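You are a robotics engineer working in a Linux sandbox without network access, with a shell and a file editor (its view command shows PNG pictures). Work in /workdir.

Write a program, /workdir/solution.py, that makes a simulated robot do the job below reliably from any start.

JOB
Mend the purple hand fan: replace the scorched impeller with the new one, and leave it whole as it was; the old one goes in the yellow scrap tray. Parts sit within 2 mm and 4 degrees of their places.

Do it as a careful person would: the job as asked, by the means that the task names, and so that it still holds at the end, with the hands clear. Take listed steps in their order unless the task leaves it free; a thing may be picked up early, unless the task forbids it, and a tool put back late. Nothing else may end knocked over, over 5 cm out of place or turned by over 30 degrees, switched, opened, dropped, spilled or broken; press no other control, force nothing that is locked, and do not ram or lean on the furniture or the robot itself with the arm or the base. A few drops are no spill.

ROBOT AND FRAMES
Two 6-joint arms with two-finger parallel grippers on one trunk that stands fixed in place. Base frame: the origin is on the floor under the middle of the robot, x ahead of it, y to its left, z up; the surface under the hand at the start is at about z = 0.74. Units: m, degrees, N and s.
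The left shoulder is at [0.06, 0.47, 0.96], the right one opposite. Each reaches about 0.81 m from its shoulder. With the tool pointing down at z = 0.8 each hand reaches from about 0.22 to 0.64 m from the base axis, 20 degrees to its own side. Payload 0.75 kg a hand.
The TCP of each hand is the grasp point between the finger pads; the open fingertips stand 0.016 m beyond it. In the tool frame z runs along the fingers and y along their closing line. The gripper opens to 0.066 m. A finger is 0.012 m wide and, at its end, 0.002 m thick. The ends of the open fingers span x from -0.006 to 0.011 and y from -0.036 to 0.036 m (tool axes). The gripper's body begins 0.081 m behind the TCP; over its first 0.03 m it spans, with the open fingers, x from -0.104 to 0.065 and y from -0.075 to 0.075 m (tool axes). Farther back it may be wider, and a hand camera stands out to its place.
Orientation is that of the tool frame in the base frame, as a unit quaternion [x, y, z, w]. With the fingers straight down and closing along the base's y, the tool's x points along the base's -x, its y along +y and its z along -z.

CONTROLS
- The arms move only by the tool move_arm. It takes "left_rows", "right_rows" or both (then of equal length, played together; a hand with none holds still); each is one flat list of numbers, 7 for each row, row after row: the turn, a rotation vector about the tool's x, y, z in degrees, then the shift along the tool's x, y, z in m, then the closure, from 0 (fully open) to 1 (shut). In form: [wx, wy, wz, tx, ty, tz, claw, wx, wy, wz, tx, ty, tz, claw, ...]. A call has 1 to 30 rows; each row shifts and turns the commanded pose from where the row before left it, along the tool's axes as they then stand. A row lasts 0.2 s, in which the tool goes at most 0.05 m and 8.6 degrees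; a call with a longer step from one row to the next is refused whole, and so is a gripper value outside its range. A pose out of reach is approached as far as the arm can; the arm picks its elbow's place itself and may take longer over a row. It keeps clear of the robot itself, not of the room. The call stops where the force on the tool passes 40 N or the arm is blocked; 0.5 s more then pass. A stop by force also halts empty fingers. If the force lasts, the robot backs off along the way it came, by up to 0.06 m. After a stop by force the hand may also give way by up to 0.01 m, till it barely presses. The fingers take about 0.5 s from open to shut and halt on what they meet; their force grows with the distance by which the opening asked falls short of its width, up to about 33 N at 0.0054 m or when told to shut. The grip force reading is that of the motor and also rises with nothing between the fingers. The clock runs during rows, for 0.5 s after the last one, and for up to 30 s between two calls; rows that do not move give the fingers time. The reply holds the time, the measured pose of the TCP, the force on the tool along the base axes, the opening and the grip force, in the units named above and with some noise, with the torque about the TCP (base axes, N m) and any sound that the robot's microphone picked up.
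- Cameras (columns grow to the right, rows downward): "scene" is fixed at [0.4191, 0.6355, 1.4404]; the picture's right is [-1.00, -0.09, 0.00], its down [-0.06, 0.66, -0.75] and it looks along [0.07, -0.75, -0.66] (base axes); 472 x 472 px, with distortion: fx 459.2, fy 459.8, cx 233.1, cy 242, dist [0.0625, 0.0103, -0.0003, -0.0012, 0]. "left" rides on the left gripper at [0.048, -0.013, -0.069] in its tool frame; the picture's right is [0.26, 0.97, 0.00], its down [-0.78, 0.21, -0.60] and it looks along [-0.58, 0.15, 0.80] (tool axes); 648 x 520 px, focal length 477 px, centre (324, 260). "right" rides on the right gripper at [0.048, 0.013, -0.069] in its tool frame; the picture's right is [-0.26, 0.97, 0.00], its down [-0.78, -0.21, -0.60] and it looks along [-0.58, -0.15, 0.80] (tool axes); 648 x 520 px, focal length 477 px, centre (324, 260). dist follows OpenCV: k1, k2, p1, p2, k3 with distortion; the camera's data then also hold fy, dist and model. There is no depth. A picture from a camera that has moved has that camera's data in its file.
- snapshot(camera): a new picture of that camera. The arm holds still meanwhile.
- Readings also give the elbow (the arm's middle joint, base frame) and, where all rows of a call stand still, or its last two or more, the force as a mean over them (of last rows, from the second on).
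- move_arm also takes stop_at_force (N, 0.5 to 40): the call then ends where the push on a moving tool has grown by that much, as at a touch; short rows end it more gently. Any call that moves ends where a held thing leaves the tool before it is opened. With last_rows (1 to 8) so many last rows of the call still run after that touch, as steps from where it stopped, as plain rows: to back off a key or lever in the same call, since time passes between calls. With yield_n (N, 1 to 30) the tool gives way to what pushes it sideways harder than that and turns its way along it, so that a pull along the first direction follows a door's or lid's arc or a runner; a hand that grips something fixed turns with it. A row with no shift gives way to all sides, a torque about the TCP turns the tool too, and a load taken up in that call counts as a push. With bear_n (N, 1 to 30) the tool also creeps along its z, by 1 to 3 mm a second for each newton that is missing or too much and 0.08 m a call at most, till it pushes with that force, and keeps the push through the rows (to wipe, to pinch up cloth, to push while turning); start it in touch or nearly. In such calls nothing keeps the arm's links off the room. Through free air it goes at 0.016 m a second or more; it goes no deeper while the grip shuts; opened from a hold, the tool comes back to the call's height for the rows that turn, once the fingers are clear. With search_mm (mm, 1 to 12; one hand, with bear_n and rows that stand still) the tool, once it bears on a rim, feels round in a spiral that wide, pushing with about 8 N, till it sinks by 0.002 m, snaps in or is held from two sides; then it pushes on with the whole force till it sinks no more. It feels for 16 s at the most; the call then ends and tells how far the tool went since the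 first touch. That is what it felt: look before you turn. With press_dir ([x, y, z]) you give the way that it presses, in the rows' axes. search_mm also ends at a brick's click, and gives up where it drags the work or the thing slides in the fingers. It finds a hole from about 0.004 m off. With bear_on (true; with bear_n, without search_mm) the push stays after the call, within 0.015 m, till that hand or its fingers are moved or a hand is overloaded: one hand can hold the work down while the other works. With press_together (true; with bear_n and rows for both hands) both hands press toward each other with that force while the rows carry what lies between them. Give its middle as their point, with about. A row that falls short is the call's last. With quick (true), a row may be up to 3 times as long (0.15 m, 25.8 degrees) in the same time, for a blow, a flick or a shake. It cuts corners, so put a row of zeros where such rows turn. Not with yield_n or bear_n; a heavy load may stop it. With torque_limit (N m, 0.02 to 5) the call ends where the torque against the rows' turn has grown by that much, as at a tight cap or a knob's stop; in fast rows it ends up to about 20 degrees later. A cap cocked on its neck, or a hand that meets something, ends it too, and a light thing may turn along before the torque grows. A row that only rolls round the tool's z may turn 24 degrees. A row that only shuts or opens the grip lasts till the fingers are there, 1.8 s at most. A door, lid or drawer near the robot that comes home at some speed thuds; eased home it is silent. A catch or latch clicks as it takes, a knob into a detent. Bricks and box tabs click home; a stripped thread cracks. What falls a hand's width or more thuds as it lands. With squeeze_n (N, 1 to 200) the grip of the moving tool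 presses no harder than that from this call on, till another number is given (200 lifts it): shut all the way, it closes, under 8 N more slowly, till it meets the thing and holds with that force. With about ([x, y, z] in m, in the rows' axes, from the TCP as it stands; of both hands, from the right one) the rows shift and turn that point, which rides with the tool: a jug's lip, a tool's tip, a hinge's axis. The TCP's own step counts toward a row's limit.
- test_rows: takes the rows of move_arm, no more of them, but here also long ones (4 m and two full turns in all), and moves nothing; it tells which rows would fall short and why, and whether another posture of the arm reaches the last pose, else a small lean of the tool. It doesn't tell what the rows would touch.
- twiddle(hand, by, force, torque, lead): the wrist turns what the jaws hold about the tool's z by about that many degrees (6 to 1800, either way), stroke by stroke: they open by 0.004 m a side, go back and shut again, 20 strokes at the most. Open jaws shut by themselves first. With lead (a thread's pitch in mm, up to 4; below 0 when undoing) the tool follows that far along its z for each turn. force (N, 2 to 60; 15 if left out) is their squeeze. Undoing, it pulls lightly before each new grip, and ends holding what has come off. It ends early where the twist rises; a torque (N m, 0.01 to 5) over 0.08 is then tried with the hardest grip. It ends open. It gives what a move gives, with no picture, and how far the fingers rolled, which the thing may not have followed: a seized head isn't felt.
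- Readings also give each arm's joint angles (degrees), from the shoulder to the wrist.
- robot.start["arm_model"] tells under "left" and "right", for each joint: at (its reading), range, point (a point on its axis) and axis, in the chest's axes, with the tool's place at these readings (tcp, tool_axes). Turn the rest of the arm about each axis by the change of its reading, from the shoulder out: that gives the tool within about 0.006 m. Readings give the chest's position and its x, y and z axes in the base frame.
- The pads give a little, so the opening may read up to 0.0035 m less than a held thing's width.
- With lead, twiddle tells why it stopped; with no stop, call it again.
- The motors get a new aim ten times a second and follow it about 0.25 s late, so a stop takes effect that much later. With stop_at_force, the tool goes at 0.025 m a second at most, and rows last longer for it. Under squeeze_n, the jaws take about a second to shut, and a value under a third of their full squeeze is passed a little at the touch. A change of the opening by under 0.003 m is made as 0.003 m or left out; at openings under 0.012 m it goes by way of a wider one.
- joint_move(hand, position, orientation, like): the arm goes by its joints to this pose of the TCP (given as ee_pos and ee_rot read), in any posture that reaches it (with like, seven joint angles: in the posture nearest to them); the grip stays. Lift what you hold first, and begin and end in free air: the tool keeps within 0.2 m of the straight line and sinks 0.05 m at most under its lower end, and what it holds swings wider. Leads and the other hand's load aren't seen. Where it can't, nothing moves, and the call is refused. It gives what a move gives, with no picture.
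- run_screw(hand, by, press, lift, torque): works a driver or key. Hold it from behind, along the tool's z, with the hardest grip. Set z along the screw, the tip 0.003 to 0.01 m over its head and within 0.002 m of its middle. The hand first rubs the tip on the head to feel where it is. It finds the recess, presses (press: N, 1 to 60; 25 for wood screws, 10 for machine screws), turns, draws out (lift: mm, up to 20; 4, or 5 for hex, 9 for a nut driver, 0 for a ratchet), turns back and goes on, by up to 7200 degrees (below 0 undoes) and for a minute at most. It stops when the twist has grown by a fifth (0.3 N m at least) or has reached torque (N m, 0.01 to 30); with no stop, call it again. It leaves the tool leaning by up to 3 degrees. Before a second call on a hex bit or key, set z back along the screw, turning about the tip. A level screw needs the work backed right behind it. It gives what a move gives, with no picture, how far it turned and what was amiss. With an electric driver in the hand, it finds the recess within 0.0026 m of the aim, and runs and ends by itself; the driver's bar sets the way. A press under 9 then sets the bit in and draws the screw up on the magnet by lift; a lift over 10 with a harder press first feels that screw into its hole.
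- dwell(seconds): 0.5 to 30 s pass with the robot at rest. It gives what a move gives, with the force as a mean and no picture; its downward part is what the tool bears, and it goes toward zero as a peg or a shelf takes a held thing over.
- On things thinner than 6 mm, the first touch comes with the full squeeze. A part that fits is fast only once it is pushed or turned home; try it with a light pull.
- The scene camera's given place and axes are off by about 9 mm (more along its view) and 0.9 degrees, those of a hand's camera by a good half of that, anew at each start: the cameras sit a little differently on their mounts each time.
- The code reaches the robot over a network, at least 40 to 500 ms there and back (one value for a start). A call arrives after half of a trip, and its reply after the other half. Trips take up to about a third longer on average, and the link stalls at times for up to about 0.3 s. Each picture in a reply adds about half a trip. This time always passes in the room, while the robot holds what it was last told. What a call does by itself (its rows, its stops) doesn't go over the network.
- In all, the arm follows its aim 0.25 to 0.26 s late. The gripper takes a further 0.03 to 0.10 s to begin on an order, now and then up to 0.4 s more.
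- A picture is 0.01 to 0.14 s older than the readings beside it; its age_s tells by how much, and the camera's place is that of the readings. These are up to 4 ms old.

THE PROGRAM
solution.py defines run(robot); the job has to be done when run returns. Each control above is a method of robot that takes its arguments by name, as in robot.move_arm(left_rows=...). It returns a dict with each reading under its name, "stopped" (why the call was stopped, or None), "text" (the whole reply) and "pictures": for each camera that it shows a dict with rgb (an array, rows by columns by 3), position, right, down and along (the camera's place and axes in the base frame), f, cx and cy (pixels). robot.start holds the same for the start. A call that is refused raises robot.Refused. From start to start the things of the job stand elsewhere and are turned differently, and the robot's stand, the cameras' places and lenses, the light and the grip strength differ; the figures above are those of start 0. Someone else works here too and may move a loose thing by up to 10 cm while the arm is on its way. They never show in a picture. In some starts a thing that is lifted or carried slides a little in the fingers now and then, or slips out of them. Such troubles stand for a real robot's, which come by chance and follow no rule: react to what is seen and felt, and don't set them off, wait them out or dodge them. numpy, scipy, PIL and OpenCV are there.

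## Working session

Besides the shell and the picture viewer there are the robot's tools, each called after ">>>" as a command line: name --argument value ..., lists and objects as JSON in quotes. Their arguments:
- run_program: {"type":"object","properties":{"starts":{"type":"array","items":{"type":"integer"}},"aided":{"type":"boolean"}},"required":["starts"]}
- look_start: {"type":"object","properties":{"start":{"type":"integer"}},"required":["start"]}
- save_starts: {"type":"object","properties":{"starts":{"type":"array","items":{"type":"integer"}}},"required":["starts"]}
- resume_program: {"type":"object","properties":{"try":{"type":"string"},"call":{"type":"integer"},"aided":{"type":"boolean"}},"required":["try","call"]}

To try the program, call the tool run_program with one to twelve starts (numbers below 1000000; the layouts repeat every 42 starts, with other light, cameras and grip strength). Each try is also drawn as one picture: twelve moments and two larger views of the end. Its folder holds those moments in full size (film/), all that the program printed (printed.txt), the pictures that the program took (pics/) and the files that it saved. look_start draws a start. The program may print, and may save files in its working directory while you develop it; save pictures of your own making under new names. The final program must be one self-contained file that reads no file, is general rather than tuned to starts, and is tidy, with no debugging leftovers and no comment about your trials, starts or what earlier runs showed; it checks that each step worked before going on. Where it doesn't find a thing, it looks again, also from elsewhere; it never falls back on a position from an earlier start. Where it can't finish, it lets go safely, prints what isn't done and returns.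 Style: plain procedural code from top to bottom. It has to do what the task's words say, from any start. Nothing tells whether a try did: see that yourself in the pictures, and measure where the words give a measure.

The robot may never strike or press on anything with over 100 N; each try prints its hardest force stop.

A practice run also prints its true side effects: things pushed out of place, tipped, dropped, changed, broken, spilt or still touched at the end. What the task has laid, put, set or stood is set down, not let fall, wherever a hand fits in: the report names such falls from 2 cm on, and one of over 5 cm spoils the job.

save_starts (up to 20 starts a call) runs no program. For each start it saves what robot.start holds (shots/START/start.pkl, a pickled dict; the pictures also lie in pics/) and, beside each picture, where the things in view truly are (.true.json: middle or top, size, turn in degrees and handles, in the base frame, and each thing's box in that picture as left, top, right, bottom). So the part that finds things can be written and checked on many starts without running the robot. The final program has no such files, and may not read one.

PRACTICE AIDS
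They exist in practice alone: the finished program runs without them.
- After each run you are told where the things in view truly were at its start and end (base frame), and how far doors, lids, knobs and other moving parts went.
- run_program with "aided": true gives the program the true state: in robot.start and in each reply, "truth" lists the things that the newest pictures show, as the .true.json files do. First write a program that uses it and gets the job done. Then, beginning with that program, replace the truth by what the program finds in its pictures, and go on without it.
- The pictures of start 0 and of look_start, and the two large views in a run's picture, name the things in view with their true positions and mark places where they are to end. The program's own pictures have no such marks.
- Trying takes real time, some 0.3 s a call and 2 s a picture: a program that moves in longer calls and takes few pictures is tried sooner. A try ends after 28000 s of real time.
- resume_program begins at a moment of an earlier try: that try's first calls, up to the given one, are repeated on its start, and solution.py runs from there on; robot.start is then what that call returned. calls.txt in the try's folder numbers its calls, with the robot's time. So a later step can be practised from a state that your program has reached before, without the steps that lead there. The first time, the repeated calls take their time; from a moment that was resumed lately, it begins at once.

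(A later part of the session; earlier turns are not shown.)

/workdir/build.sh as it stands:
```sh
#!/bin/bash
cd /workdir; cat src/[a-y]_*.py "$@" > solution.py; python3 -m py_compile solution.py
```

```bash
cd /workdir && ls && ./build.sh x_dev.py && wc solution.py src/*.py && python -c "import ast;ast.parse(open('solution.py').read())"
```

```text
P.pkl
Q.pkl
Vimp.pkl
X.pkl
__pycache__
ba.py
bi.py
bi2.py
blob.py
build.sh
dev.py
ed.py
fing_ba.py
kin.py
mont.py
pics
plot.py
pr.sh
runs
shots
sm.py
solution.py
src
start0
t1.py
t10.py
t11.py
t12.py
t13.py
t14.py
t15.py
t16.py
t17.py
t18.py
t19.py
t2.py
t3.py
t4.py
t5.py
t6.py
t7.py
t8.py
t9.py
v
vw.py
x1.py
x2.py
x3.py
x4.py
x5.py
x_blob.py
x_common.py
x_dev.py
  1704  10169  80669 solution.py
    81    243   1936 src/a_geom.py
   138    876   6855 src/b_arm.py
   177   1229   9309 src/c_vision.py
   125    933   6350 src/d_shapes.py
   120    658   5315 src/e_look.py
   178   1311  10089 src/f_find.py
   181   1053   7813 src/g_move.py
   139    758   5895 src/h_survey.py
   108    867   6199 src/i_plan.py
   223   1213   9575 src/j_handle.py
   155    717   6256 src/k_steps.py
  3329  20027 156261 total
```

```bash
cd /workdir && cat src/a_geom.py src/b_arm.py src/c_vision.py
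```

```text
import cv2
import numpy as np
from scipy.spatial import cKDTree
from scipy.spatial.transform import Rotation

MM = 0.001
DEG = np.pi / 180
UP = np.array([0.0, 0.0, 1.0])
TABLE = 0.74


class Trouble(Exception):
    """A step that could not be done."""


# ---------------------------------------------------------------- poses

def turn(vector):
    return cv2.Rodrigues(np.asarray(vector, float))[0]


def turn_vector(matrix):
    return Rotation.from_matrix(matrix).as_rotvec()


def frame(place=(0, 0, 0), axes=None):
    pose = np.eye(4)
    pose[:3, 3] = place
    if axes is not None:
        pose[:3, :3] = axes
    return pose


def upright(place, yaw=0.0):
    return frame(place, turn(UP * yaw))


def inverse(pose):
    return frame(-pose[:3, :3].T @ pose[:3, 3], pose[:3, :3].T)


def carry(pose, points):
    return np.asarray(points, float) @ pose[:3, :3].T + pose[:3, 3]


def nudged(pose, change):
    """The pose shifted by change[:3] and turned about its own origin by change[3:], both in the outer axes."""
    moved = np.array(pose)
    moved[..., :3, :3] = turn(change[3:]) @ moved[..., :3, :3]
    moved[..., :3, 3] += change[:3]
    return moved


def raised(pose, height):
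    return frame(UP * height) @ pose


def difference(goal, pose):
    return np.r_[goal[:3, 3] - pose[:3, 3], turn_vector(goal[:3, :3] @ pose[:3, :3].T)]


def yaw_of(pose):
    return np.arctan2(pose[1, 0] - pose[0, 1], pose[0, 0] + pose[1, 1])


def tilt_of(pose):
    return np.arccos(np.clip(pose[2, 2], -1, 1))


def wrapped(angle, period=2 * np.pi):
    return (angle + period / 2) % period - period / 2


def length(vector):
    return float(np.linalg.norm(vector))


def tool_pose(place, heading=0.0, lean=0.0, roll=0.0):
    """Fingers down, their closing line level, their tips leaning out towards the heading."""
    return frame(place, turn(UP * heading) @ turn([0, -lean, 0]) @ np.diag([-1.0, 1.0, -1.0]) @ turn(UP * roll))


# ---------------------------------------------------------------- arms

JOINTS = [0, 1, 3, 4, 5, 6]
OPEN = 0.066
LAG_RISING = np.array([0.25, 0.28, 0.42, 0.1, -0.1, 0.1]) * DEG
LAG_FALLING = np.array([-0.2, -1.15, -0.28, 0.0, -0.15, -0.1]) * DEG
STIFFNESS = np.array([43.0, 265.0, 227.0, 20.0, 37.0, 10.0])
LEAD_GAIN = np.array([2.5, 5.0, 2.0, 0.5, 0.0, 0.5])


def make_arm(robot, hand):
    start = robot.start
    model = start['arm_model'][hand]
    chest = frame(start['chest position'], np.array(start['chest axes']).T)
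    axes = np.array(model['axis'])[JOINTS] @ chest[:3, :3].T
    tool = Rotation.from_matrix(np.array(model['tool_axes']).T).as_matrix()
    side = 1 if hand == 'left' else -1
    lens = Rotation.from_matrix(np.array([[0.2562 * side, 0.9666, 0], [-0.7755, 0.2058 * side, -0.5967],
                                          [-0.5768, 0.1529 * side, 0.8024]]).T).as_matrix()
    arm = {'robot': robot, 'hand': hand, 'side': side, 'zero': np.array(model['at'])[JOINTS] * DEG,
           'range': np.array(model['range'])[JOINTS] * DEG, 'points': carry(chest, np.array(model['point'])[JOINTS]),
           'axes': axes / np.linalg.norm(axes, axis=1, keepdims=True), 'tool': chest @ frame(model['tcp'], tool),
           'claw': 0.0, 'bias': np.zeros(6), 'held': None, 'heard': '', 'pushing': 0.0,
           'camera': frame([0.0477, -0.0127 * side, -0.0694], lens)}
    take_readings(arm, start)
    arm['aim'] = arm['read']
    return arm


def forward(arm, joints):
    """The tool's pose at these joint angles, and how it changes with each of them."""
    chain, axes, points = np.eye(4), [], []
    for axis, point, angle in zip(arm['axes'], arm['points'], joints - arm['zero']):
        axes.append(chain[:3, :3] @ axis)
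        points.append(carry(chain, point))
        spin = turn(axis * angle)
        chain = chain @ frame(point - spin @ point, spin)
    pose = chain @ arm['tool']
    return pose, np.r_[np.cross(axes, pose[:3, 3] - points).T, np.transpose(axes)]


def joints_for(arm, goal, joints):
    """The joint angles near the given ones that reach the goal, or None."""
    for _ in range(25):
        pose, slopes = forward(arm, joints)
        miss = difference(goal, pose)
        if np.abs(miss).max() < 1e-6:
            return joints
        step = np.linalg.solve(slopes.T @ slopes + 1e-6 * np.eye(6), slopes.T @ miss)
        joints = joints + step * min(1.0, 0.4 / np.abs(step).max())
    return None


def ease_of(arm, poses):
    """How far (rad) shoulder, elbow and wrist stay from their ends or from being straight; below 0 if out of reach."""
    shoulder, elbow, wrist = arm['points'][[1, 2, 4]]
    upper, fore = length(elbow - shoulder), length(wrist - elbow)
    out = poses[:, :3] @ inverse(arm['tool']) @ np.r_[wrist, 1] - shoulder
    flat = np.hypot(out[:, 0], out[:, 1])
    bend = np.arccos(np.clip(((out ** 2).sum(1) - upper ** 2 - fore ** 2) / (2 * upper * fore), -1, 1))
    rise = np.arctan2(out[:, 2], flat) + np.arctan2(fore * np.sin(bend), upper + fore * np.cos(bend))
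    lowest = np.arcsin((elbow - shoulder)[2] / upper) + arm['zero'][1] - arm['range'][1, 1]
    outward, upward = (poses[:, :2, 2] * out[:, :2]).sum(1) / flat, poses[:, 2, 2]
    sine, cosine = np.sin(rise - bend), np.cos(rise - bend)
    hang = np.arccos(np.clip(outward * cosine + upward * sine, -1, 1)) * np.sign(outward * sine - upward * cosine)
    return np.min([rise - lowest, bend - 10 * DEG, hang - 10 * DEG, arm['range'][4, 1] - hang], axis=0)


def take_readings(arm, reply):
    hand = arm['hand']
    arm['read'] = frame(reply[hand + '_ee_pos'], Rotation.from_quat(reply[hand + '_ee_rot']).as_matrix())
    coarse = np.array(reply[hand + '_joint angles'])[JOINTS] * DEG
    fine = joints_for(arm, arm['read'], coarse)
    arm['joints'] = coarse if fine is None else fine
    arm['opening'], arm['force'], arm['reply'] = reply[hand + '_width'], np.array(reply[hand + '_force']), reply
    arm['heard'] += ' '.join(row for row in reply.get('text', '').splitlines() if row.startswith('heard'))


def between(start, goal, stride=0.04):
    """Even steps from one pose to another, each short enough for a row."""
    change = difference(goal, start)
    count = int(max(1, np.ceil(length(change[:3]) / stride), np.ceil(length(change[3:]) / (6.5 * DEG))))
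    return [nudged(start, change * (k + 1) / count) for k in range(count)]


def send(arm, aims, **options):
    """Commands a run of poses. Tells whether all of them were played."""
    rows, last = [], arm['aim']
    for aim in aims:
        for pose in between(last, aim, 0.049) if length(difference(aim, last)[3:]) > 8.4 * DEG or \
                length(difference(aim, last)[:3]) > 0.049 else [aim]:
            step = inverse(last) @ pose
            rows.append([*(turn_vector(step[:3, :3]) / DEG), *step[:3, 3], arm['claw']])
            last = pose
    for first in range(0, len(rows), 30):
        flat = [float(value) for row in rows[first:first + 30] for value in row]
        reply = arm['robot'].move_arm(**{arm['hand'] + '_rows': flat}, **options)
        take_readings(arm, reply)
        if reply['stopped'] or 'out of reach' in reply['text']:
            arm['aim'], arm['pushing'] = arm['read'], 0.0
            return False
    arm['aim'] = last
    return True


def follow(arm, poses, **options):
    """Takes the tool through poses (as read), leading each joint by what its friction holds it back."""
    joints = arm['joints']
    aimed = joints_for(arm, arm['aim'], joints)
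    lead = np.zeros(6) if aimed is None else aimed - joints
    low, high = np.minimum(LAG_FALLING, lead), np.maximum(LAG_RISING, lead)
    aims = []
    for pose in poses:
        wanted = joints_for(arm, pose, joints)
        if wanted is None:
            raise Trouble('a pose lies beyond the reach of the %s arm' % arm['hand'])
        step, joints = wanted - joints, wanted
        fade = np.minimum(np.abs(step) / (6 * DEG), 1)
        low, high = low + fade * (LAG_FALLING - low), high + fade * (LAG_RISING - high)
        lead = np.clip(lead + LEAD_GAIN * step, low, high)
        aims.append(forward(arm, joints + lead)[0])
    return send(arm, aims + aims[-1:], **options)


def set_opening(arm, opening, **options):
    arm['claw'] = float(np.clip(1 - opening / OPEN, 0, 1))
    return send(arm, [arm['aim']] * 2, **options)


def push(arm, force):
    """Offsets the joints' aims so that the tool bears straight down with this force more than at the touch."""
    change = (arm['pushing'] - force) * forward(arm, arm['joints'])[1][2] / STIFFNESS
    joints = joints_for(arm, arm['aim'], arm['joints'])
    if joints is None:
        raise Trouble('the %s arm is stretched too far to push' % arm['hand'])
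    aim, arm['pushing'] = forward(arm, joints + change)[0], force
    return send(arm, between(arm['aim'], aim, 0.003) + [aim] * 2)

# ---------------------------------------------------------------- fitting outlines to pictures

LIGHT, PURPLE, TEAL, BLUE, YELLOW = range(5)
MIXES = np.array([[0.33, 0.34, 0.33], [0.7, -1.4, 0.7], [-1.0, 0.5, 0.5], [-1.2, 0.0, 1.2], [0.6, 0.4, -1.0]], 'f4')


def make_view(picture, opening=0.066):
    """A picture split into the colour layers in which outlines are sought."""
    rgb = picture['rgb'].astype('f4')
    layers = cv2.GaussianBlur(rgb, (0, 0), 0.8) @ MIXES.T / max(np.percentile(rgb.mean(2), 75), 40.0)
    return {'rgb': rgb, 'layers': np.ascontiguousarray(layers.transpose(2, 0, 1), 'f4'), 'f': picture['f'],
            'centre': np.array([picture['cx'], picture['cy']]) - 0.5, 'opening': opening,
            'free': np.ones(rgb.shape[:2], 'u1')}


def project(view, points):
    """Pixels of points given in the camera's axes."""
    return points[..., :2] / np.maximum(points[..., 2:], 0.005) * view['f'] + view['centre']


def sample(image, pixels):
    pixels = pixels.astype('f4')
    return cv2.remap(image, pixels[..., 0], pixels[..., 1], cv2.INTER_LINEAR, borderMode=cv2.BORDER_REPLICATE)


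def in_sight(view, pixels):
    height, width = view['free'].shape
    column, row = np.round(pixels[..., 0]).astype(int), np.round(pixels[..., 1]).astype(int)
    inside = (column > 3) & (column < width - 4) & (row > 3) & (row < height - 4)
    return inside & (view['free'][row.clip(0, height - 1), column.clip(0, width - 1)] > 0)


def edges(points, tangents, layer, keep=None):
    """Edge samples (mm in, m out): place, direction and the layer that is higher on the edge's left."""
    points = np.asarray(points, float)
    tangents = np.broadcast_to(tangents, points.shape)
    table = np.c_[points * MM, tangents / np.linalg.norm(tangents, axis=1, keepdims=True), np.full(len(points), layer)]
    return table if keep is None else table[keep]


def line(start, end, layer, count):
    start, end = np.array(start, float), np.array(end, float)
    return edges(start + np.outer((np.arange(count) + 0.5) / count, end - start), end - start, layer)


def ring(radius, z, layer, count, sense=1, eye=None, side=0, margin=0.2):
    """A level circle, higher inside (sense 1) or outside; side 1 keeps the part facing the eye, -1 the rest."""
    angle = (np.arange(count) + 0.5) * 2 * np.pi / count
    out = np.c_[np.cos(angle), np.sin(angle), 0 * angle]
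    points = out * radius + UP * z
    keep = None
    if side:
        sight = (eye - points)[:, :2]
        keep = side * (sight * out[:, :2]).sum(1) > margin * np.linalg.norm(sight, axis=1)
    return edges(points, sense * np.cross(UP, out), layer, keep)


def flanks(radius, low, high, layer, count, eye):
    """The two outline edges of an upright cylinder."""
    spread = np.arccos(min(radius / max(length(eye[:2]), 1e-6), 1.0))
    if spread < 0.3:
        return np.zeros((0, 7))
    found = []
    for sense in (1, -1):
        angle = np.arctan2(eye[1], eye[0]) + sense * spread
        ends = [[radius * np.cos(angle), radius * np.sin(angle), z] for z in (low, high)][::sense]
        found.append(line(*ends, layer, count))
    return np.vstack(found)


def hidden_by(points, eye, solids):
    """Which points lie behind one of the solids: (pose, radius or half sizes, low, high), sizes in mm."""
    hidden = np.zeros(len(points), bool)
    for pose, size, low, high in solids:
        to_solid = inverse(pose)
        start = carry(to_solid, points) / MM
        way = carry(to_solid, eye) / MM - start
        way[np.abs(way) < 1e-9] = 1e-9
        spans = [np.sort((np.array([low, high]) - start[:, 2:]) / way[:, 2:])]
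        if np.isscalar(size):
            a, b = (way[:, :2] ** 2).sum(1), (way[:, :2] * start[:, :2]).sum(1)
            root = np.sqrt(np.maximum(b * b - a * ((start[:, :2] ** 2).sum(1) - size ** 2), 0))
            spans.append(np.c_[(-b - root) / a, (-b + root) / a])
        else:
            spans += [np.sort((np.array([-size[k], size[k]]) - start[:, k:k + 1]) / way[:, k:k + 1]) for k in (0, 1)]
        spans = np.array(spans)
        hidden |= np.maximum(spans[..., 0].max(0), 0) < np.minimum(spans[..., 1].min(0), 1)
    return hidden


def outline(view, shape, pose, solids=()):
    """The edge samples of a shape (at a pose in the camera's axes) that can be seen, their pixels and normals."""
    table = shape(inverse(pose)[:3, 3] / MM)
    points = carry(pose, table[:, :3])
    pixels = project(view, points)
    along = project(view, carry(pose, table[:, :3] + 1e-4 * table[:, 3:6])) - pixels
    normals = np.c_[along[:, 1], -along[:, 0]] / (np.linalg.norm(along, axis=1, keepdims=True) + 1e-12)
    keep = in_sight(view, pixels) & ~hidden_by(points, np.zeros(3), solids) & (points[:, 2] > 0.02)
    return table[keep], pixels[keep], normals[keep]


def nearest_steps(view, layer, pixels, normals, reach):
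    """For each sample the clearest nearby step of its layer along the normal: its offset and its clearness."""
    offsets = np.arange(-reach - 1, reach + 1.1, 0.5)
    spots = pixels[:, None] + normals[:, None] * offsets[None, :, None]
    across = np.c_[-normals[:, 1], normals[:, 0]][:, None]
    profile = np.zeros(spots.shape[:2], 'f4')
    for k in np.unique(layer):
        profile[layer == k] = sum(sample(view['layers'][k], (spots + s * across)[layer == k]) for s in (-1.2, 0, 1.2)) / 3
    slope, offsets = profile[:, 2:] - profile[:, :-2], offsets[1:-1]
    peak = (slope[:, 1:-1] >= slope[:, :-2]) & (slope[:, 1:-1] > slope[:, 2:])
    worth = peak * np.sqrt(np.maximum(slope[:, 1:-1], 0)) * (1 - 0.5 * (offsets[1:-1] / (reach + 1)) ** 2)
    best, rows = worth.argmax(1) + 1, np.arange(len(slope))
    before, top, after = slope[rows, best - 1], slope[rows, best], slope[rows, best + 1]
    fine = np.clip(0.25 * (before - after) / np.minimum(before - 2 * top + after, -1e-6), -0.5, 0.5)
    return offsets[best] + fine, np.clip((top - 0.012) / 0.03, 0, 1) * (worth.max(1) > 0)


def fit(scene, spread, start=None, reaches=(8, 6, 4, 3, 2, 2)):
    """Fits parameters so that outlines lie on the edges in the pictures.

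    scene(x) lists (view, shape, pose in the camera's axes, solids that hide it); spread is the doubt about each
    parameter beforehand. Gives the parameters, each outline's share and count of matched samples, and the doubt left.
    """
    spread = np.asarray(spread, float)
    x = np.zeros(len(spread)) if start is None else np.array(start, float)
    for reach in reaches:
        seen = []
        for view, shape, pose, solids in scene(x):
            table, pixels, normals = outline(view, shape, pose, solids)
            offset, clear = np.zeros(0), np.zeros(0)
            if len(table):
                offset, clear = nearest_steps(view, table[:, 6].astype(int), pixels, normals, reach)
            seen.append((table[:, :3], pixels + normals * offset[:, None], normals, clear))

        def misses(y):
            return np.concatenate([((project(item[0], carry(item[2], points)) - target) * normals).sum(1)
                                   for item, (points, target, normals, _) in zip(scene(y), seen)])

        clear = np.concatenate([item[3] for item in seen])
        miss = misses(x)
        slopes = np.array([(misses(x + 1e-3 * step) - miss) / 1e-3 for step in np.diag(spread)]).T
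        step, width = np.zeros(len(x)), 0.25 * reach
        for _ in range(6):
            weight = clear / (1 + ((miss + slopes @ step) / (2 * width)) ** 2) ** 2 / (1.0 + width ** 2)
            normal = slopes.T @ (slopes * weight[:, None]) + np.eye(len(x))
            step = -np.linalg.solve(normal, slopes.T @ (weight * miss) + x / spread)
        x = x + step * spread
    matched = np.split((np.abs(misses(x)) < 1.0) & (clear > 0.2), np.cumsum([len(item[3]) for item in seen])[:-1])
    return {'x': x, 'share': [m.mean() if len(m) else 0.0 for m in matched], 'count': [int(m.sum()) for m in matched],
            'total': [len(m) for m in matched], 'doubt': np.sqrt(np.diag(np.linalg.inv(normal))) * spread}


def best_shift(view, shapes, reach, blur=2.5):
    """Slides outlines (shape, pose, solids) over the picture: the best score and its shift in pixels."""
    key = ('slopes', blur)
    if key not in view:
        soft = [cv2.GaussianBlur(layer, (0, 0), blur) * blur for layer in view['layers']]
        view[key] = [np.dstack([cv2.Sobel(s, cv2.CV_32F, 1, 0), cv2.Sobel(s, cv2.CV_32F, 0, 1)]) / 8 for s in soft]
    whole = dict(view, free=np.ones_like(view['free']))
    parts = [outline(whole, *item) for item in shapes]
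    table, pixels, normals = (np.concatenate([part[k] for part in parts]) for k in range(3))
    if len(table) < 10:
        return -1.0, np.zeros(2)
    thin = slice(None, None, len(table) // 220 + 1)
    layer, pixels, normals = table[thin, 6].astype(int), pixels[thin], normals[thin]
    steps = np.arange(-reach, reach + 0.1, blur)
    shifts = np.stack(np.meshgrid(steps, steps), -1).reshape(-1, 2)
    score = np.zeros(len(shifts))
    for k in np.unique(layer):
        spots = shifts[:, None] + pixels[layer == k]
        slope = sample(view[key][k], spots)
        along = (slope * normals[layer == k]).sum(2) / (np.linalg.norm(slope, axis=2) + 0.03)
        score += (along * np.abs(along) * in_sight(view, spots)).sum(1)
    return score.max() / len(layer), shifts[score.argmax()]
```

```bash
cd /workdir && cat src/d_shapes.py src/e_look.py src/f_find.py
```

```text
# ---------------------------------------------------------------- shapes (mm; the origin is the middle of the foot)

def finger_corners(side, opening):
    """A finger's outline in the tool's axes: outer root, outer and inner near tip, far tip, far root."""
    corners = np.array([[14.15, 14.88, -14.09], [7.96, 2.24, 15.91], [7.96, -0.06, 15.91], [-1.8, -0.06, 15.95],
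                        [-12.53, 2.9, -14.09]])
    corners[:, 1] = side * (corners[:, 1] + opening / MM / 2)
    return corners


def finger_shape(opening):
    found = []
    for side in (-1, 1):
        a, b, c, d, e = finger_corners(side, opening)
        for start, end, count in ((a + 0.1 * (b - a), b + 0.04 * (a - b), 16), (c + 0.2 * (d - c), d + 0.2 * (c - d), 6),
                                  (d + 0.04 * (e - d), d + 1.3 * (e - d), 20)):
            found.append(line(*[start, end][::-side], LIGHT, count))
    return lambda eye: np.vstack(found)


def cup_shape(eye, place):
    side = -1 if place == 'hand' else 0
    found = [ring(27.07, 27.44, LIGHT, 36, -1, eye, side, -0.2), ring(7.13, 27, LIGHT, 16, 1, eye, -1),
             ring(30.51, 26.56, BLUE, 40, 1, eye, -1), ring(30.9, 16.28, PURPLE, 48, -1, eye, 1, 0.5),
             flanks(31, 1, 16, PURPLE, 5, eye)]
    for k in range(12):
        spin = turn(UP * k * 30 * DEG)
        for sense in (1, -1):
            if sense * (eye @ spin[:, 1]) < 2 and (place != 'hand' or eye @ spin[:, 0] < 20):
                points = np.array([[r, 0.71 * sense, 27] for r in (10, 12, 18, 25)]) @ spin.T
                found.append(edges(points, -sense * spin[:, 0], LIGHT))
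    if place != 'fan':
        found.append(ring(30.87, 0.2, PURPLE, 48, 1, eye, 1, 0.5))
    return np.vstack(found)


def duct_shape(eye, place):
    flange = np.vstack([ring(25.67, 0, TEAL, 50, 1, eye, 1, 0.35), ring(25.88, 2.76, TEAL, 50, 1, eye, -1, -0.2)])
    return np.vstack([ring(22.27, 24.97, TEAL, 48, 1, eye, -1, 0.1), ring(17.17, 25.18, TEAL, 40, -1, eye, 1, 0.1),
                      ring(17.66, 25.77, TEAL, 40, -1, eye, -1, 0.3), flanks(23.08, 12, 23, TEAL, 5, eye),
                      flange[~hidden_by(flange[:, :3], eye * MM, [(np.eye(4), 24.3, 3, 26)])]])


def blade_rims():
    """The rims of both faces of the seven blades, each from the hub's foot round the outer edge to its crown."""
    rise = np.r_[np.zeros(4), np.linspace(0, 1, 9), np.ones(4)]
    out = np.r_[np.linspace(0, 1, 5)[:-1], np.ones(9), np.linspace(1, 0, 5)[1:]]
    radius = (13 - 5.5 * rise) * (1 - out) + (18.79 - 2.51 * rise) * out
    angle = (24.3 - 54.7 * (1 - rise) - 4.5 * (1 - out)) * DEG
    angles = [angle + k * 2 * np.pi / 7 + face * 0.47 / radius for k in range(7) for face in (-1, 1)]
    return np.array([np.c_[radius * np.cos(a), radius * np.sin(a), 12.83 * rise] for a in angles])


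BLADES = blade_rims()
HUB = np.vstack([ring(r, z, 0, 24)[:, :3] / MM for r, z in ((13, 0), (12.7, 4), (10.5, 9), (7.5, 12.5), (3, 14))])


def impeller_shape(eye, layer, sense):
    """The blade edges that lie on the silhouette, found by drawing it."""
    ahead = UP * 7 - eye
    across = np.cross(ahead, [0.01, 0.02, 1.0])
    axes = np.array([across, np.cross(ahead, across), ahead])
    axes /= np.linalg.norm(axes, axis=1, keepdims=True)

    def drawn(points):
        return project({'f': 8 * length(ahead), 'centre': 200}, (points - eye) @ axes.T)

    canvas = np.zeros((400, 400), 'u1')
    cv2.fillConvexPoly(canvas, cv2.convexHull((drawn(HUB) * 16).astype('i4')), 1, 8, 4)
    rims = (drawn(BLADES) * 16).astype('i4')
    for polygon in [*rims, *np.concatenate([rims[::2], rims[1::2, ::-1]], 1)]:
        cv2.fillPoly(canvas, [polygon], 1, 8, 4)
    points, tangents = ((BLADES[:, 2:] + BLADES[:, 1:-1]) / 2).reshape(-1, 3), np.diff(BLADES[:, 1:], axis=1).reshape(-1, 3)
    along = drawn(points + 0.01 * tangents) - drawn(points)
    normals = np.c_[along[:, 1], -along[:, 0]] / (np.linalg.norm(along, axis=1, keepdims=True) + 1e-12)
    filled = {k: canvas[tuple(np.round(drawn(points) + k * normals).astype(int).clip(0, 399).T[::-1])] > 0
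              for k in (-5, -2, 2, 5)}
    left = filled[2] & filled[5] & ~filled[-2] & ~filled[-5]
    right = filled[-2] & filled[-5] & ~filled[2] & ~filled[5]
    return edges(points, tangents * np.where(left, sense, -sense)[:, None], layer, left | right)


def new_impeller_shape(eye, place):
    return impeller_shape(eye, TEAL, 1)


def old_impeller_shape(eye, place):
    return impeller_shape(eye, YELLOW, 1) if place == 'fan' else impeller_shape(eye, LIGHT, -1)


def block_outline(corners, eye, height, layer, sense, spacing):
    """The outline of a flat block (corners anticlockwise): the foot of the sides facing the eye, the top of the others."""
    found = []
    for a, b in zip(np.array(corners, float), np.roll(corners, -1, 0)):
        z = 0 if (eye[:2] - a) @ [b[1] - a[1], a[0] - b[0]] > 0 else height(a, b)
        found.append(line(*[[*a, z], [*b, z]][::sense], layer, int(length(b - a) / spacing) + 2))
    return np.vstack(found)


def fixture_shape(eye):
    half = [(11.9, -174), (11.9, -152), (40, -152), (40, 40), (11.9, 40), (11.9, 62.07)]
    corners = half + [(-x, y) for x, y in half[::-1]]
    return np.vstack([block_outline(corners, eye, lambda a, b: 3.2 if abs(a[0]) + abs(b[0]) < 30 else 5.27, LIGHT, -1, 6),
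                      ring(31.56, 14.13, PURPLE, 40, 1, eye, 1, 0.6)])


def body_shape(eye, top):
    """The fan's body with the named part as its uppermost. The origin lies on the table under the head's axis."""
    found = [flanks(31, 18, 38, PURPLE, 6, eye)]
    if top != 'cup':
        found += [ring(30.42, 41.27, PURPLE, 56, 1, eye, -1, 0), ring(28.55, 41.86, PURPLE, 56, -1, eye, 1, 0.1)]
    if top not in ('cup', 'duct'):
        found += [ring(25.22, 38.48, LIGHT, 48, 1, eye, -1, -0.2), ring(19.32, 43.05, LIGHT, 36, -1, eye, 1)]
    for side in (1, -1):
        if not 12 < side * eye[0] <= 40:
            x, z = (18.02 * side, 23.41) if side * eye[0] > 40 else (18.1 * side, 47)
            found.append(line(*[[x, -138, z], [x, -48, z]][::side], PURPLE, 16))
    if eye[1] > -130:
        found.append(line([-13, -144, 47], [13, -144, 47], PURPLE, 5))
    return np.vstack(found)


def tray_shape(eye, place):
    return block_outline([(-55, -40), (55, -40), (55, 40), (-55, 40)], eye, lambda a, b: 25, YELLOW, 1, 3)

# ---------------------------------------------------------------- looking

POSE_STEP = np.array([MM] * 3 + [DEG] * 3)


def mask_fingers(view, camera):
    for side in (-1, 1):
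        a, b, c, d, e = finger_corners(side, view['opening'])
        corners = np.array([a + 0.6 * (a - b), b, c, d, e + 1.2 * (e - d), [-20, side * 75, -55], [25, side * 60, -40]])
        pixels = project(view, carry(inverse(camera), corners * MM)).clip(-3000, 3000)
        cv2.fillConvexPoly(view['free'], cv2.convexHull(pixels.astype('i4')), 0)
    view['free'] = cv2.erode(view['free'], np.ones((9, 9), 'u1'))


def snapshot(arm):
    return arm['robot'].snapshot(camera=arm['hand'])['pictures'][arm['hand']]


def view_of(arm, picture, read):
    view = make_view(picture, arm['opening'])
    view.update(arm=arm, read=read)
    mask_fingers(view, arm['camera'])
    return view


def look(arm):
    return view_of(arm, snapshot(arm), arm['read'])


def camera_of(view):
    return nudged(view['read'], view['arm']['bias']) @ view['arm']['camera']


def on_level(view, pixels, height):
    """Where the rays of pixels meet a level plane so far above the table."""
    camera = camera_of(view)
    rays = np.c_[(np.reshape(pixels, (-1, 2)) - view['centre']) / view['f'], np.ones(np.size(pixels) // 2)] @ camera[:3, :3].T
    return camera[:3, 3] + rays * (TABLE + height - camera[2, 3]) / np.minimum(rays[:, 2:], -0.05)


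def pixels_of(view, points):
    return project(view, carry(inverse(camera_of(view)), points))


def calibrate_camera(arm, pictures):
    """Finds where the camera sits on the hand from the outline of the open fingers."""
    view = make_view(dict(pictures[0], rgb=np.max([picture['rgb'] for picture in pictures], axis=0)))
    shape, mount = finger_shape(OPEN), arm['camera']
    trials = []
    for depth in np.arange(-14, 14.1, 2) * MM:
        camera = mount @ frame([0, 0, depth])
        score, shift = best_shift(view, [(shape, inverse(camera), ())], 80)
        trials.append((score, camera @ frame([*(-shift * (0.095 - depth) / view['f']), 0])))
    fits = []
    for _, camera in sorted(trials, key=lambda trial: -trial[0])[:3]:
        fits.append(fit(lambda x: [(view, shape, inverse(nudged(mount, x)), ())], POSE_STEP * [12, 12, 12, 1, 1, 1],
                        difference(camera, mount), (12, 8, 6, 4, 3, 2, 2)))
    best = max(fits, key=lambda result: result['count'][0])
    if best['count'][0] < 55:
        return False
    arm['camera'] = nudged(mount, best['x'])
    return True


def swung(view, shift):
    """The turn of the camera that moves the picture by so many pixels."""
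    return turn(np.array([shift[1], -shift[0], 0]) / view['f'])


GRID = np.dstack([*np.meshgrid(np.arange(0.15, 0.75, 0.005), np.arange(-0.5, 0.5, 0.005), indexing='ij'),
                  np.full((120, 200), TABLE)])


def table_colour(views):
    """The commonest colour in the middle of the work area."""
    colours = []
    for view in views:
        pixels = pixels_of(view, GRID[25:75, 50:150])
        colours.append(sample(view['rgb'], pixels)[in_sight(view, pixels)])
    return np.median(np.vstack(colours), axis=0)


def coloured(view, colour):
    """The pixels of a named colour, judged against the colour of the table."""
    red, green, blue = np.moveaxis((cv2.GaussianBlur(view['rgb'], (0, 0), 1.5) + 2) / view['arm']['table'], 2, 0)
    masks = {'purple': (blue > 1.7 * green) & (red > 1.3 * green) & (blue > 0.3),
             'teal': (green > 1.7 * red) & (blue > 2.1 * red) & (blue > 0.3),
             'yellow': (blue < 0.55 * green) & (red < 1.45 * green) & (green > 0.45),
             'brown': (red > 1.13 * green) & (blue < green) & (blue > 0.45 * green) & (green < 0.62) & (green > 0.12),
             'table': (np.abs(red / green - 1) < 0.1) & (np.abs(blue / green - 1) < 0.13) & (green > 0.55) & (green < 1.35)}
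    return (masks[colour] & (view['free'] > 0)).astype('u1')


def patches(view, colour, height):
    """Patches of a colour that lie on the table: their points on a level plane and their area as seen (mm2)."""
    mask = cv2.morphologyEx(coloured(view, colour), cv2.MORPH_CLOSE, np.ones((7, 7), 'u1'))
    table, eye = coloured(view, 'table') > 0, camera_of(view)[:3, 3]
    count, labels, stats, _ = cv2.connectedComponentsWithStats(mask)
    found = []
    for k in range(1, count):
        if stats[k, cv2.CC_STAT_AREA] < 150:
            continue
        points = on_level(view, np.argwhere(labels == k)[::3, ::-1], height)
        scale = view['f'] * MM / length(points.mean(0) - eye)
        gap = cv2.distanceTransform((labels != k).astype('u1'), cv2.DIST_L2, 3) / scale
        around = (gap > 4) & (gap < 40) & (view['free'] > 0)
        if around.any() and table[around].mean() > 0.2:
            found.append((points, stats[k, cv2.CC_STAT_AREA] / scale ** 2))
    return found


def bare_table(views):
    """For each cell of the grid, how far (mm) the table is seen to be bare all round it."""
    bare = np.zeros(GRID.shape[:2], 'u1')
    for view in views:
        pixels = pixels_of(view, GRID)
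        mask = cv2.morphologyEx(coloured(view, 'table'), cv2.MORPH_CLOSE, np.ones((15, 15), 'u1'))
        bare |= (sample(mask, pixels) > 0) & in_sight(view, pixels)
    return cv2.distanceTransform(np.pad(bare, 1), cv2.DIST_L2, 5)[1:-1, 1:-1] * 5


# ---------------------------------------------------------------- finding the things (sizes in mm)

IMPELLER = {'radius': 19, 'height': 14, 'seat': 44, 'folds': 7, 'entry': 10, 'grip': 3, 'width': 34.5, 'opening': 50, 'squeeze': 28,
            'asides': (0, 25.7, -25.7), 'area': (350, 1600)}
THINGS = {
    'cup': {'shape': cup_shape, 'colour': 'purple', 'radius': 31, 'height': 27.5, 'seat': 42, 'folds': 12, 'entry': 6, 'grip': 8,
            'width': 60, 'opening': 66, 'squeeze': 28, 'asides': (0, 10, -10), 'area': (100, 3500)},
    'duct': {'shape': duct_shape, 'colour': 'teal', 'radius': 27, 'height': 26, 'seat': 39, 'folds': 3, 'entry': 8, 'grip': 10,
             'width': 47, 'opening': 62, 'squeeze': 20, 'asides': (0, 15, -15, 30, -30), 'area': (800, 3500)},
    'old impeller': dict(IMPELLER, shape=old_impeller_shape, colour='brown'),
    'new impeller': dict(IMPELLER, shape=new_impeller_shape, colour='teal'),
    'tray': {'shape': tray_shape, 'colour': 'yellow', 'radius': (55, 40), 'height': 25, 'folds': 2, 'area': (3000, 16000)},
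}


def shape_of(name, place):
    return lambda eye: THINGS[name]['shape'](eye, place)


def solids_of(name, pose):
    """What a thing at this pose hides."""
    if name == 'duct':
        return [(pose, 23.6, 0, 25.5), (pose, 25.8, 0, 3)]
    return [(pose, THINGS[name]['radius'], 0, THINGS[name]['height'])]


def held_solids(arm):
    """What the part in the hand hides, in the camera's axes."""
    return solids_of(arm['held']['name'], inverse(arm['camera']) @ arm['held']['pose']) if arm['held'] else []


def seat_of(job, name):
    return job['fixture'] @ job['body'] @ frame(UP * THINGS[name]['seat'] * MM)


def fan_outlines(view, fixture, body, top, offset):
    """Outlines of the uppermost part, the body and the fixture, from poses in the camera's axes."""
    solids, found = held_solids(view['arm']), []
    if top:
        part = body @ nudged(frame(UP * THINGS[top]['seat'] * MM), offset)
        found = [(shape_of(top, 'fan'), part, solids)]
        solids = solids + [(pose, 0.98 * size, low, high) for pose, size, low, high in solids_of(top, part)]
    handle = (body @ frame([0, -0.092, 0]), (18, 53), 23, 46)
    return [(fixture_shape, fixture, solids + [handle, (body, 30, 5, 41)]),
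            (lambda eye: body_shape(eye, top), body, solids + [(body, 27.5, 5, 33)])] + found


def fit_fan(job, view, top, doubt, reach, play=0.3):
    """Fits the camera's pose (doubt in mm and degrees), the body's place in the fixture and the offset of the top part."""
    camera = camera_of(view)

    def outlines(x):
        fixture = inverse(nudged(camera, x[:6])) @ job['fixture']
        return fan_outlines(view, fixture, fixture @ upright([x[6], x[7], 0], x[8]) @ job['body'], top, x[9:])

    start = np.zeros(15)
    if reach:
        start[3:6] = camera[:3, :3] @ turn_vector(swung(view, best_shift(view, outlines(start), reach)[1]))
    spread = np.r_[POSE_STEP * np.repeat(doubt, 3), MM, MM, 0.5 * DEG, POSE_STEP * play * [1, 1, 1, 2, 2, 4]]
    result = fit(lambda x: [(view, *item) for item in outlines(x)], spread, start, (10, 8, 6) * (1 + reach // 40) + (4, 3, 2, 2))
    x = result['x']
    tool = nudged(camera, x[:6]) @ inverse(view['arm']['camera'])
    return dict(result, bias=difference(tool, view['read']), body=upright([x[6], x[7], 0], x[8]) @ job['body'], offset=x[9:])


def spot_fan(job, views):
    """Looks for the whole fan among the purple patches and notes where its fixture roughly is."""
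    best, found = 0, None
    for view in views:
        to_camera = inverse(camera_of(view))
        for points, area in patches(view, 'purple', 0.035):
            if not 2500 < area < 16000:
                continue
            middle, trials = points.mean(0), []
            along = np.linalg.svd(points - middle, full_matrices=False)[2][0]
            for yaw in np.r_[-15:16:5, 165:196:5] * DEG:
                way = turn(UP * yaw) @ along
                head = middle + way * (np.percentile((points - middle) @ way, 99) - 0.031)
                guess = upright([*head[:2], TABLE], np.arctan2(-way[0], way[1]))
                outlines = fan_outlines(view, to_camera @ guess, to_camera @ guess, 'cup', np.zeros(6))
                trials.append((best_shift(view, outlines, 40)[0], guess))
            job['fixture'] = max(trials, key=lambda trial: trial[0])[1]
            result = fit_fan(job, view, 'cup', (15, 6), 40)
            if min(result['share']) > 0.4 and sum(result['count']) > best:
                seen = view['read'] @ inverse(nudged(view['read'], result['bias'])) @ job['fixture']
                best, found = sum(result['count']), upright(on_level(view, pixels_of(view, seen[:3, 3]), 0)[0], yaw_of(seen))
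    job['fixture'] = found
    return found is not None


def lug_turn(view, pose):
    """How far the duct is turned from this pose, told by a lug on the near side of its flange; 0 if no lug shows."""
    pose = inverse(camera_of(view)) @ pose
    table, pixels, normals = outline(view, lambda eye: ring(25.67, 0, TEAL, 240, 1, eye, 1, 0.1), pose)
    if len(table) < 60 or length(pose[:3, 3]) > 0.3:
        return 0.0
    offset, clear = nearest_steps(view, table[:, 6].astype(int), pixels, normals, 6)
    standout = ((project(view, carry(pose, table[:, :3] * 27 / 25.67 + UP * 0.57 * MM)) - pixels) * normals).sum(1)
    angle, trials = np.arctan2(table[:, 1], table[:, 0]), []
    for yaw in np.arange(-60, 60) * DEG:
        lug = np.clip(6.2 - np.abs(wrapped(angle - yaw - 30 * DEG, 120 * DEG)) / (1.5 * DEG), 0, 1)
        terms = np.c_[lug * standout, np.ones(len(lug)), np.cos(angle), np.sin(angle), np.cos(2 * angle), np.sin(2 * angle)]
        shares = np.linalg.lstsq(terms * clear[:, None], offset * clear, rcond=None)[0]
        trials.append((length((terms @ shares - offset) * clear), shares[0], yaw))
    miss, size, yaw = min(trials)
    return yaw if 0.75 < size < 1.7 and miss < 0.68 * np.median([trial[0] for trial in trials]) else 0.0


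def match_thing(view, name, guess, reach):
    """Fits a thing that stands on the table near the guess (reach in m): its pose and how well it fits."""
    to_camera, shape, solids = inverse(camera_of(view)), shape_of(name, 'table'), held_solids(view['arm'])
    height, period = THINGS[name]['height'] * MM / 2, 2 * np.pi / THINGS[name]['folds']
    middle = carry(guess, UP * height)
    reach = min(reach * view['f'] / length(carry(to_camera, middle)), 110)
    trials = []
    for yaw in np.linspace(-period / 2, period / 2, max(4, int(period / (12 * DEG))), endpoint=False):
        pose = guess @ upright([0, 0, 0], yaw)
        score, shift = best_shift(view, [(shape, to_camera @ pose, solids)], reach, max(2.5, reach / 20))
        trials.append((score, frame(on_level(view, pixels_of(view, middle) + shift, middle[2] - TABLE)[0] - middle) @ pose))
    best = (0, 0.0, guess, False)
    for _, pose in sorted(trials, key=lambda trial: -trial[0])[:3]:
        result = fit(lambda x: [(view, shape, to_camera @ nudged(pose, x), solids)], POSE_STEP * [8, 8, 5, 1.5, 1.5, 10],
                     None, (12, 8, 6, 4, 3, 2, 2))
        if result['count'][0] > best[0]:
            best = (result['count'][0], result['share'][0], nudged(pose, result['x']), result['doubt'][5] < 2 * DEG)
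    count, share, pose, yaw_seen = best
    turned = yaw_of(pose) - yaw_of(guess)
    pose = pose @ upright([0, 0, 0], yaw_seen * wrapped(turned, period) - turned)
    if name == 'duct':
        pose = pose @ upright([0, 0, 0], lug_turn(view, pose))
    return pose, share if count >= 25 else 0.0


def spot_thing(job, views, name):
    """Looks for a loose thing among the patches of its colour. Gives its pose, or None."""
    thing, last = THINGS[name], job['places'].get(name)
    taken = [pose for other, pose in job['places'].items() if other != name and other != 'tray']
    best, found = 0.55, None
    for view in views:
        for points, area in patches(view, thing['colour'], thing['height'] * MM / 2):
            place = np.r_[points.mean(0)[:2], TABLE]
            if thing['area'][0] < area < thing['area'][1] and length(place - job['fixture'][:3, 3]) > 0.04:
                pose, share = match_thing(view, name, upright(place, 0 if last is None else yaw_of(last)), 0.035)
                if share > best and all(length((pose - other)[:2, 3]) > 0.025 for other in taken):
                    best, found = share, pose
    return found


def sight_fan(job, view, doubt=(3, 1.5), reach=25, play=0.3):
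    """Corrects the arm's bias and the body's place by a view of the fan. Gives the fit."""
    top = job['fitted'][-1] if job['fitted'] else None
    result = fit_fan(job, view, top, doubt, reach, play)
    shares = [share for share, total in zip(result['share'][1:], result['total'][1:]) if total >= 15]
    enough = sum(result['count']) > (6 if view['arm']['held'] else 35)
    result['good'] = enough and max(result['share'][:2]) > 0.6 and min(shares, default=1) > 0.35
    if result['good']:
        view['arm']['bias'], job['body'] = result['bias'], result['body']
    return result


def sight_held(view):
    """Measures how the held part sits between the fingers."""
    held, to_camera = view['arm']['held'], inverse(view['arm']['camera'])
    shape, pinch = shape_of(held['name'], 'hand'), frame([0.003, 0, 0.01])
    guesses = [pinch @ frame([dx, 0, dz], turn([0, tip * DEG, 0])) @ inverse(pinch) @ held['pose']
               for dx in (0, -0.004, 0.004) for dz in (0, 0.003, 0.006) for tip in (0, -8, 8, -16, 16)]
    guesses[1:] = sorted(guesses[1:], key=lambda pose: -best_shift(view, [(shape, to_camera @ pose, ())], 8, 4.0)[0])
    best = None
    for pose in guesses[:4]:
        result = fit(lambda x: [(view, shape, to_camera @ nudged(pose, x), ())], POSE_STEP * [3, 2, 3, 2, 4, 4], None,
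                     (14, 10, 6, 4, 3, 2, 2))
        if best is None or result['count'][0] > best['count'][0] + 3:
            best = dict(result, pose=nudged(pose, result['x']))
    if best['share'][0] > 0.55:
        held['pose'] = best['pose']
    return best['share'][0] > 0.55
```

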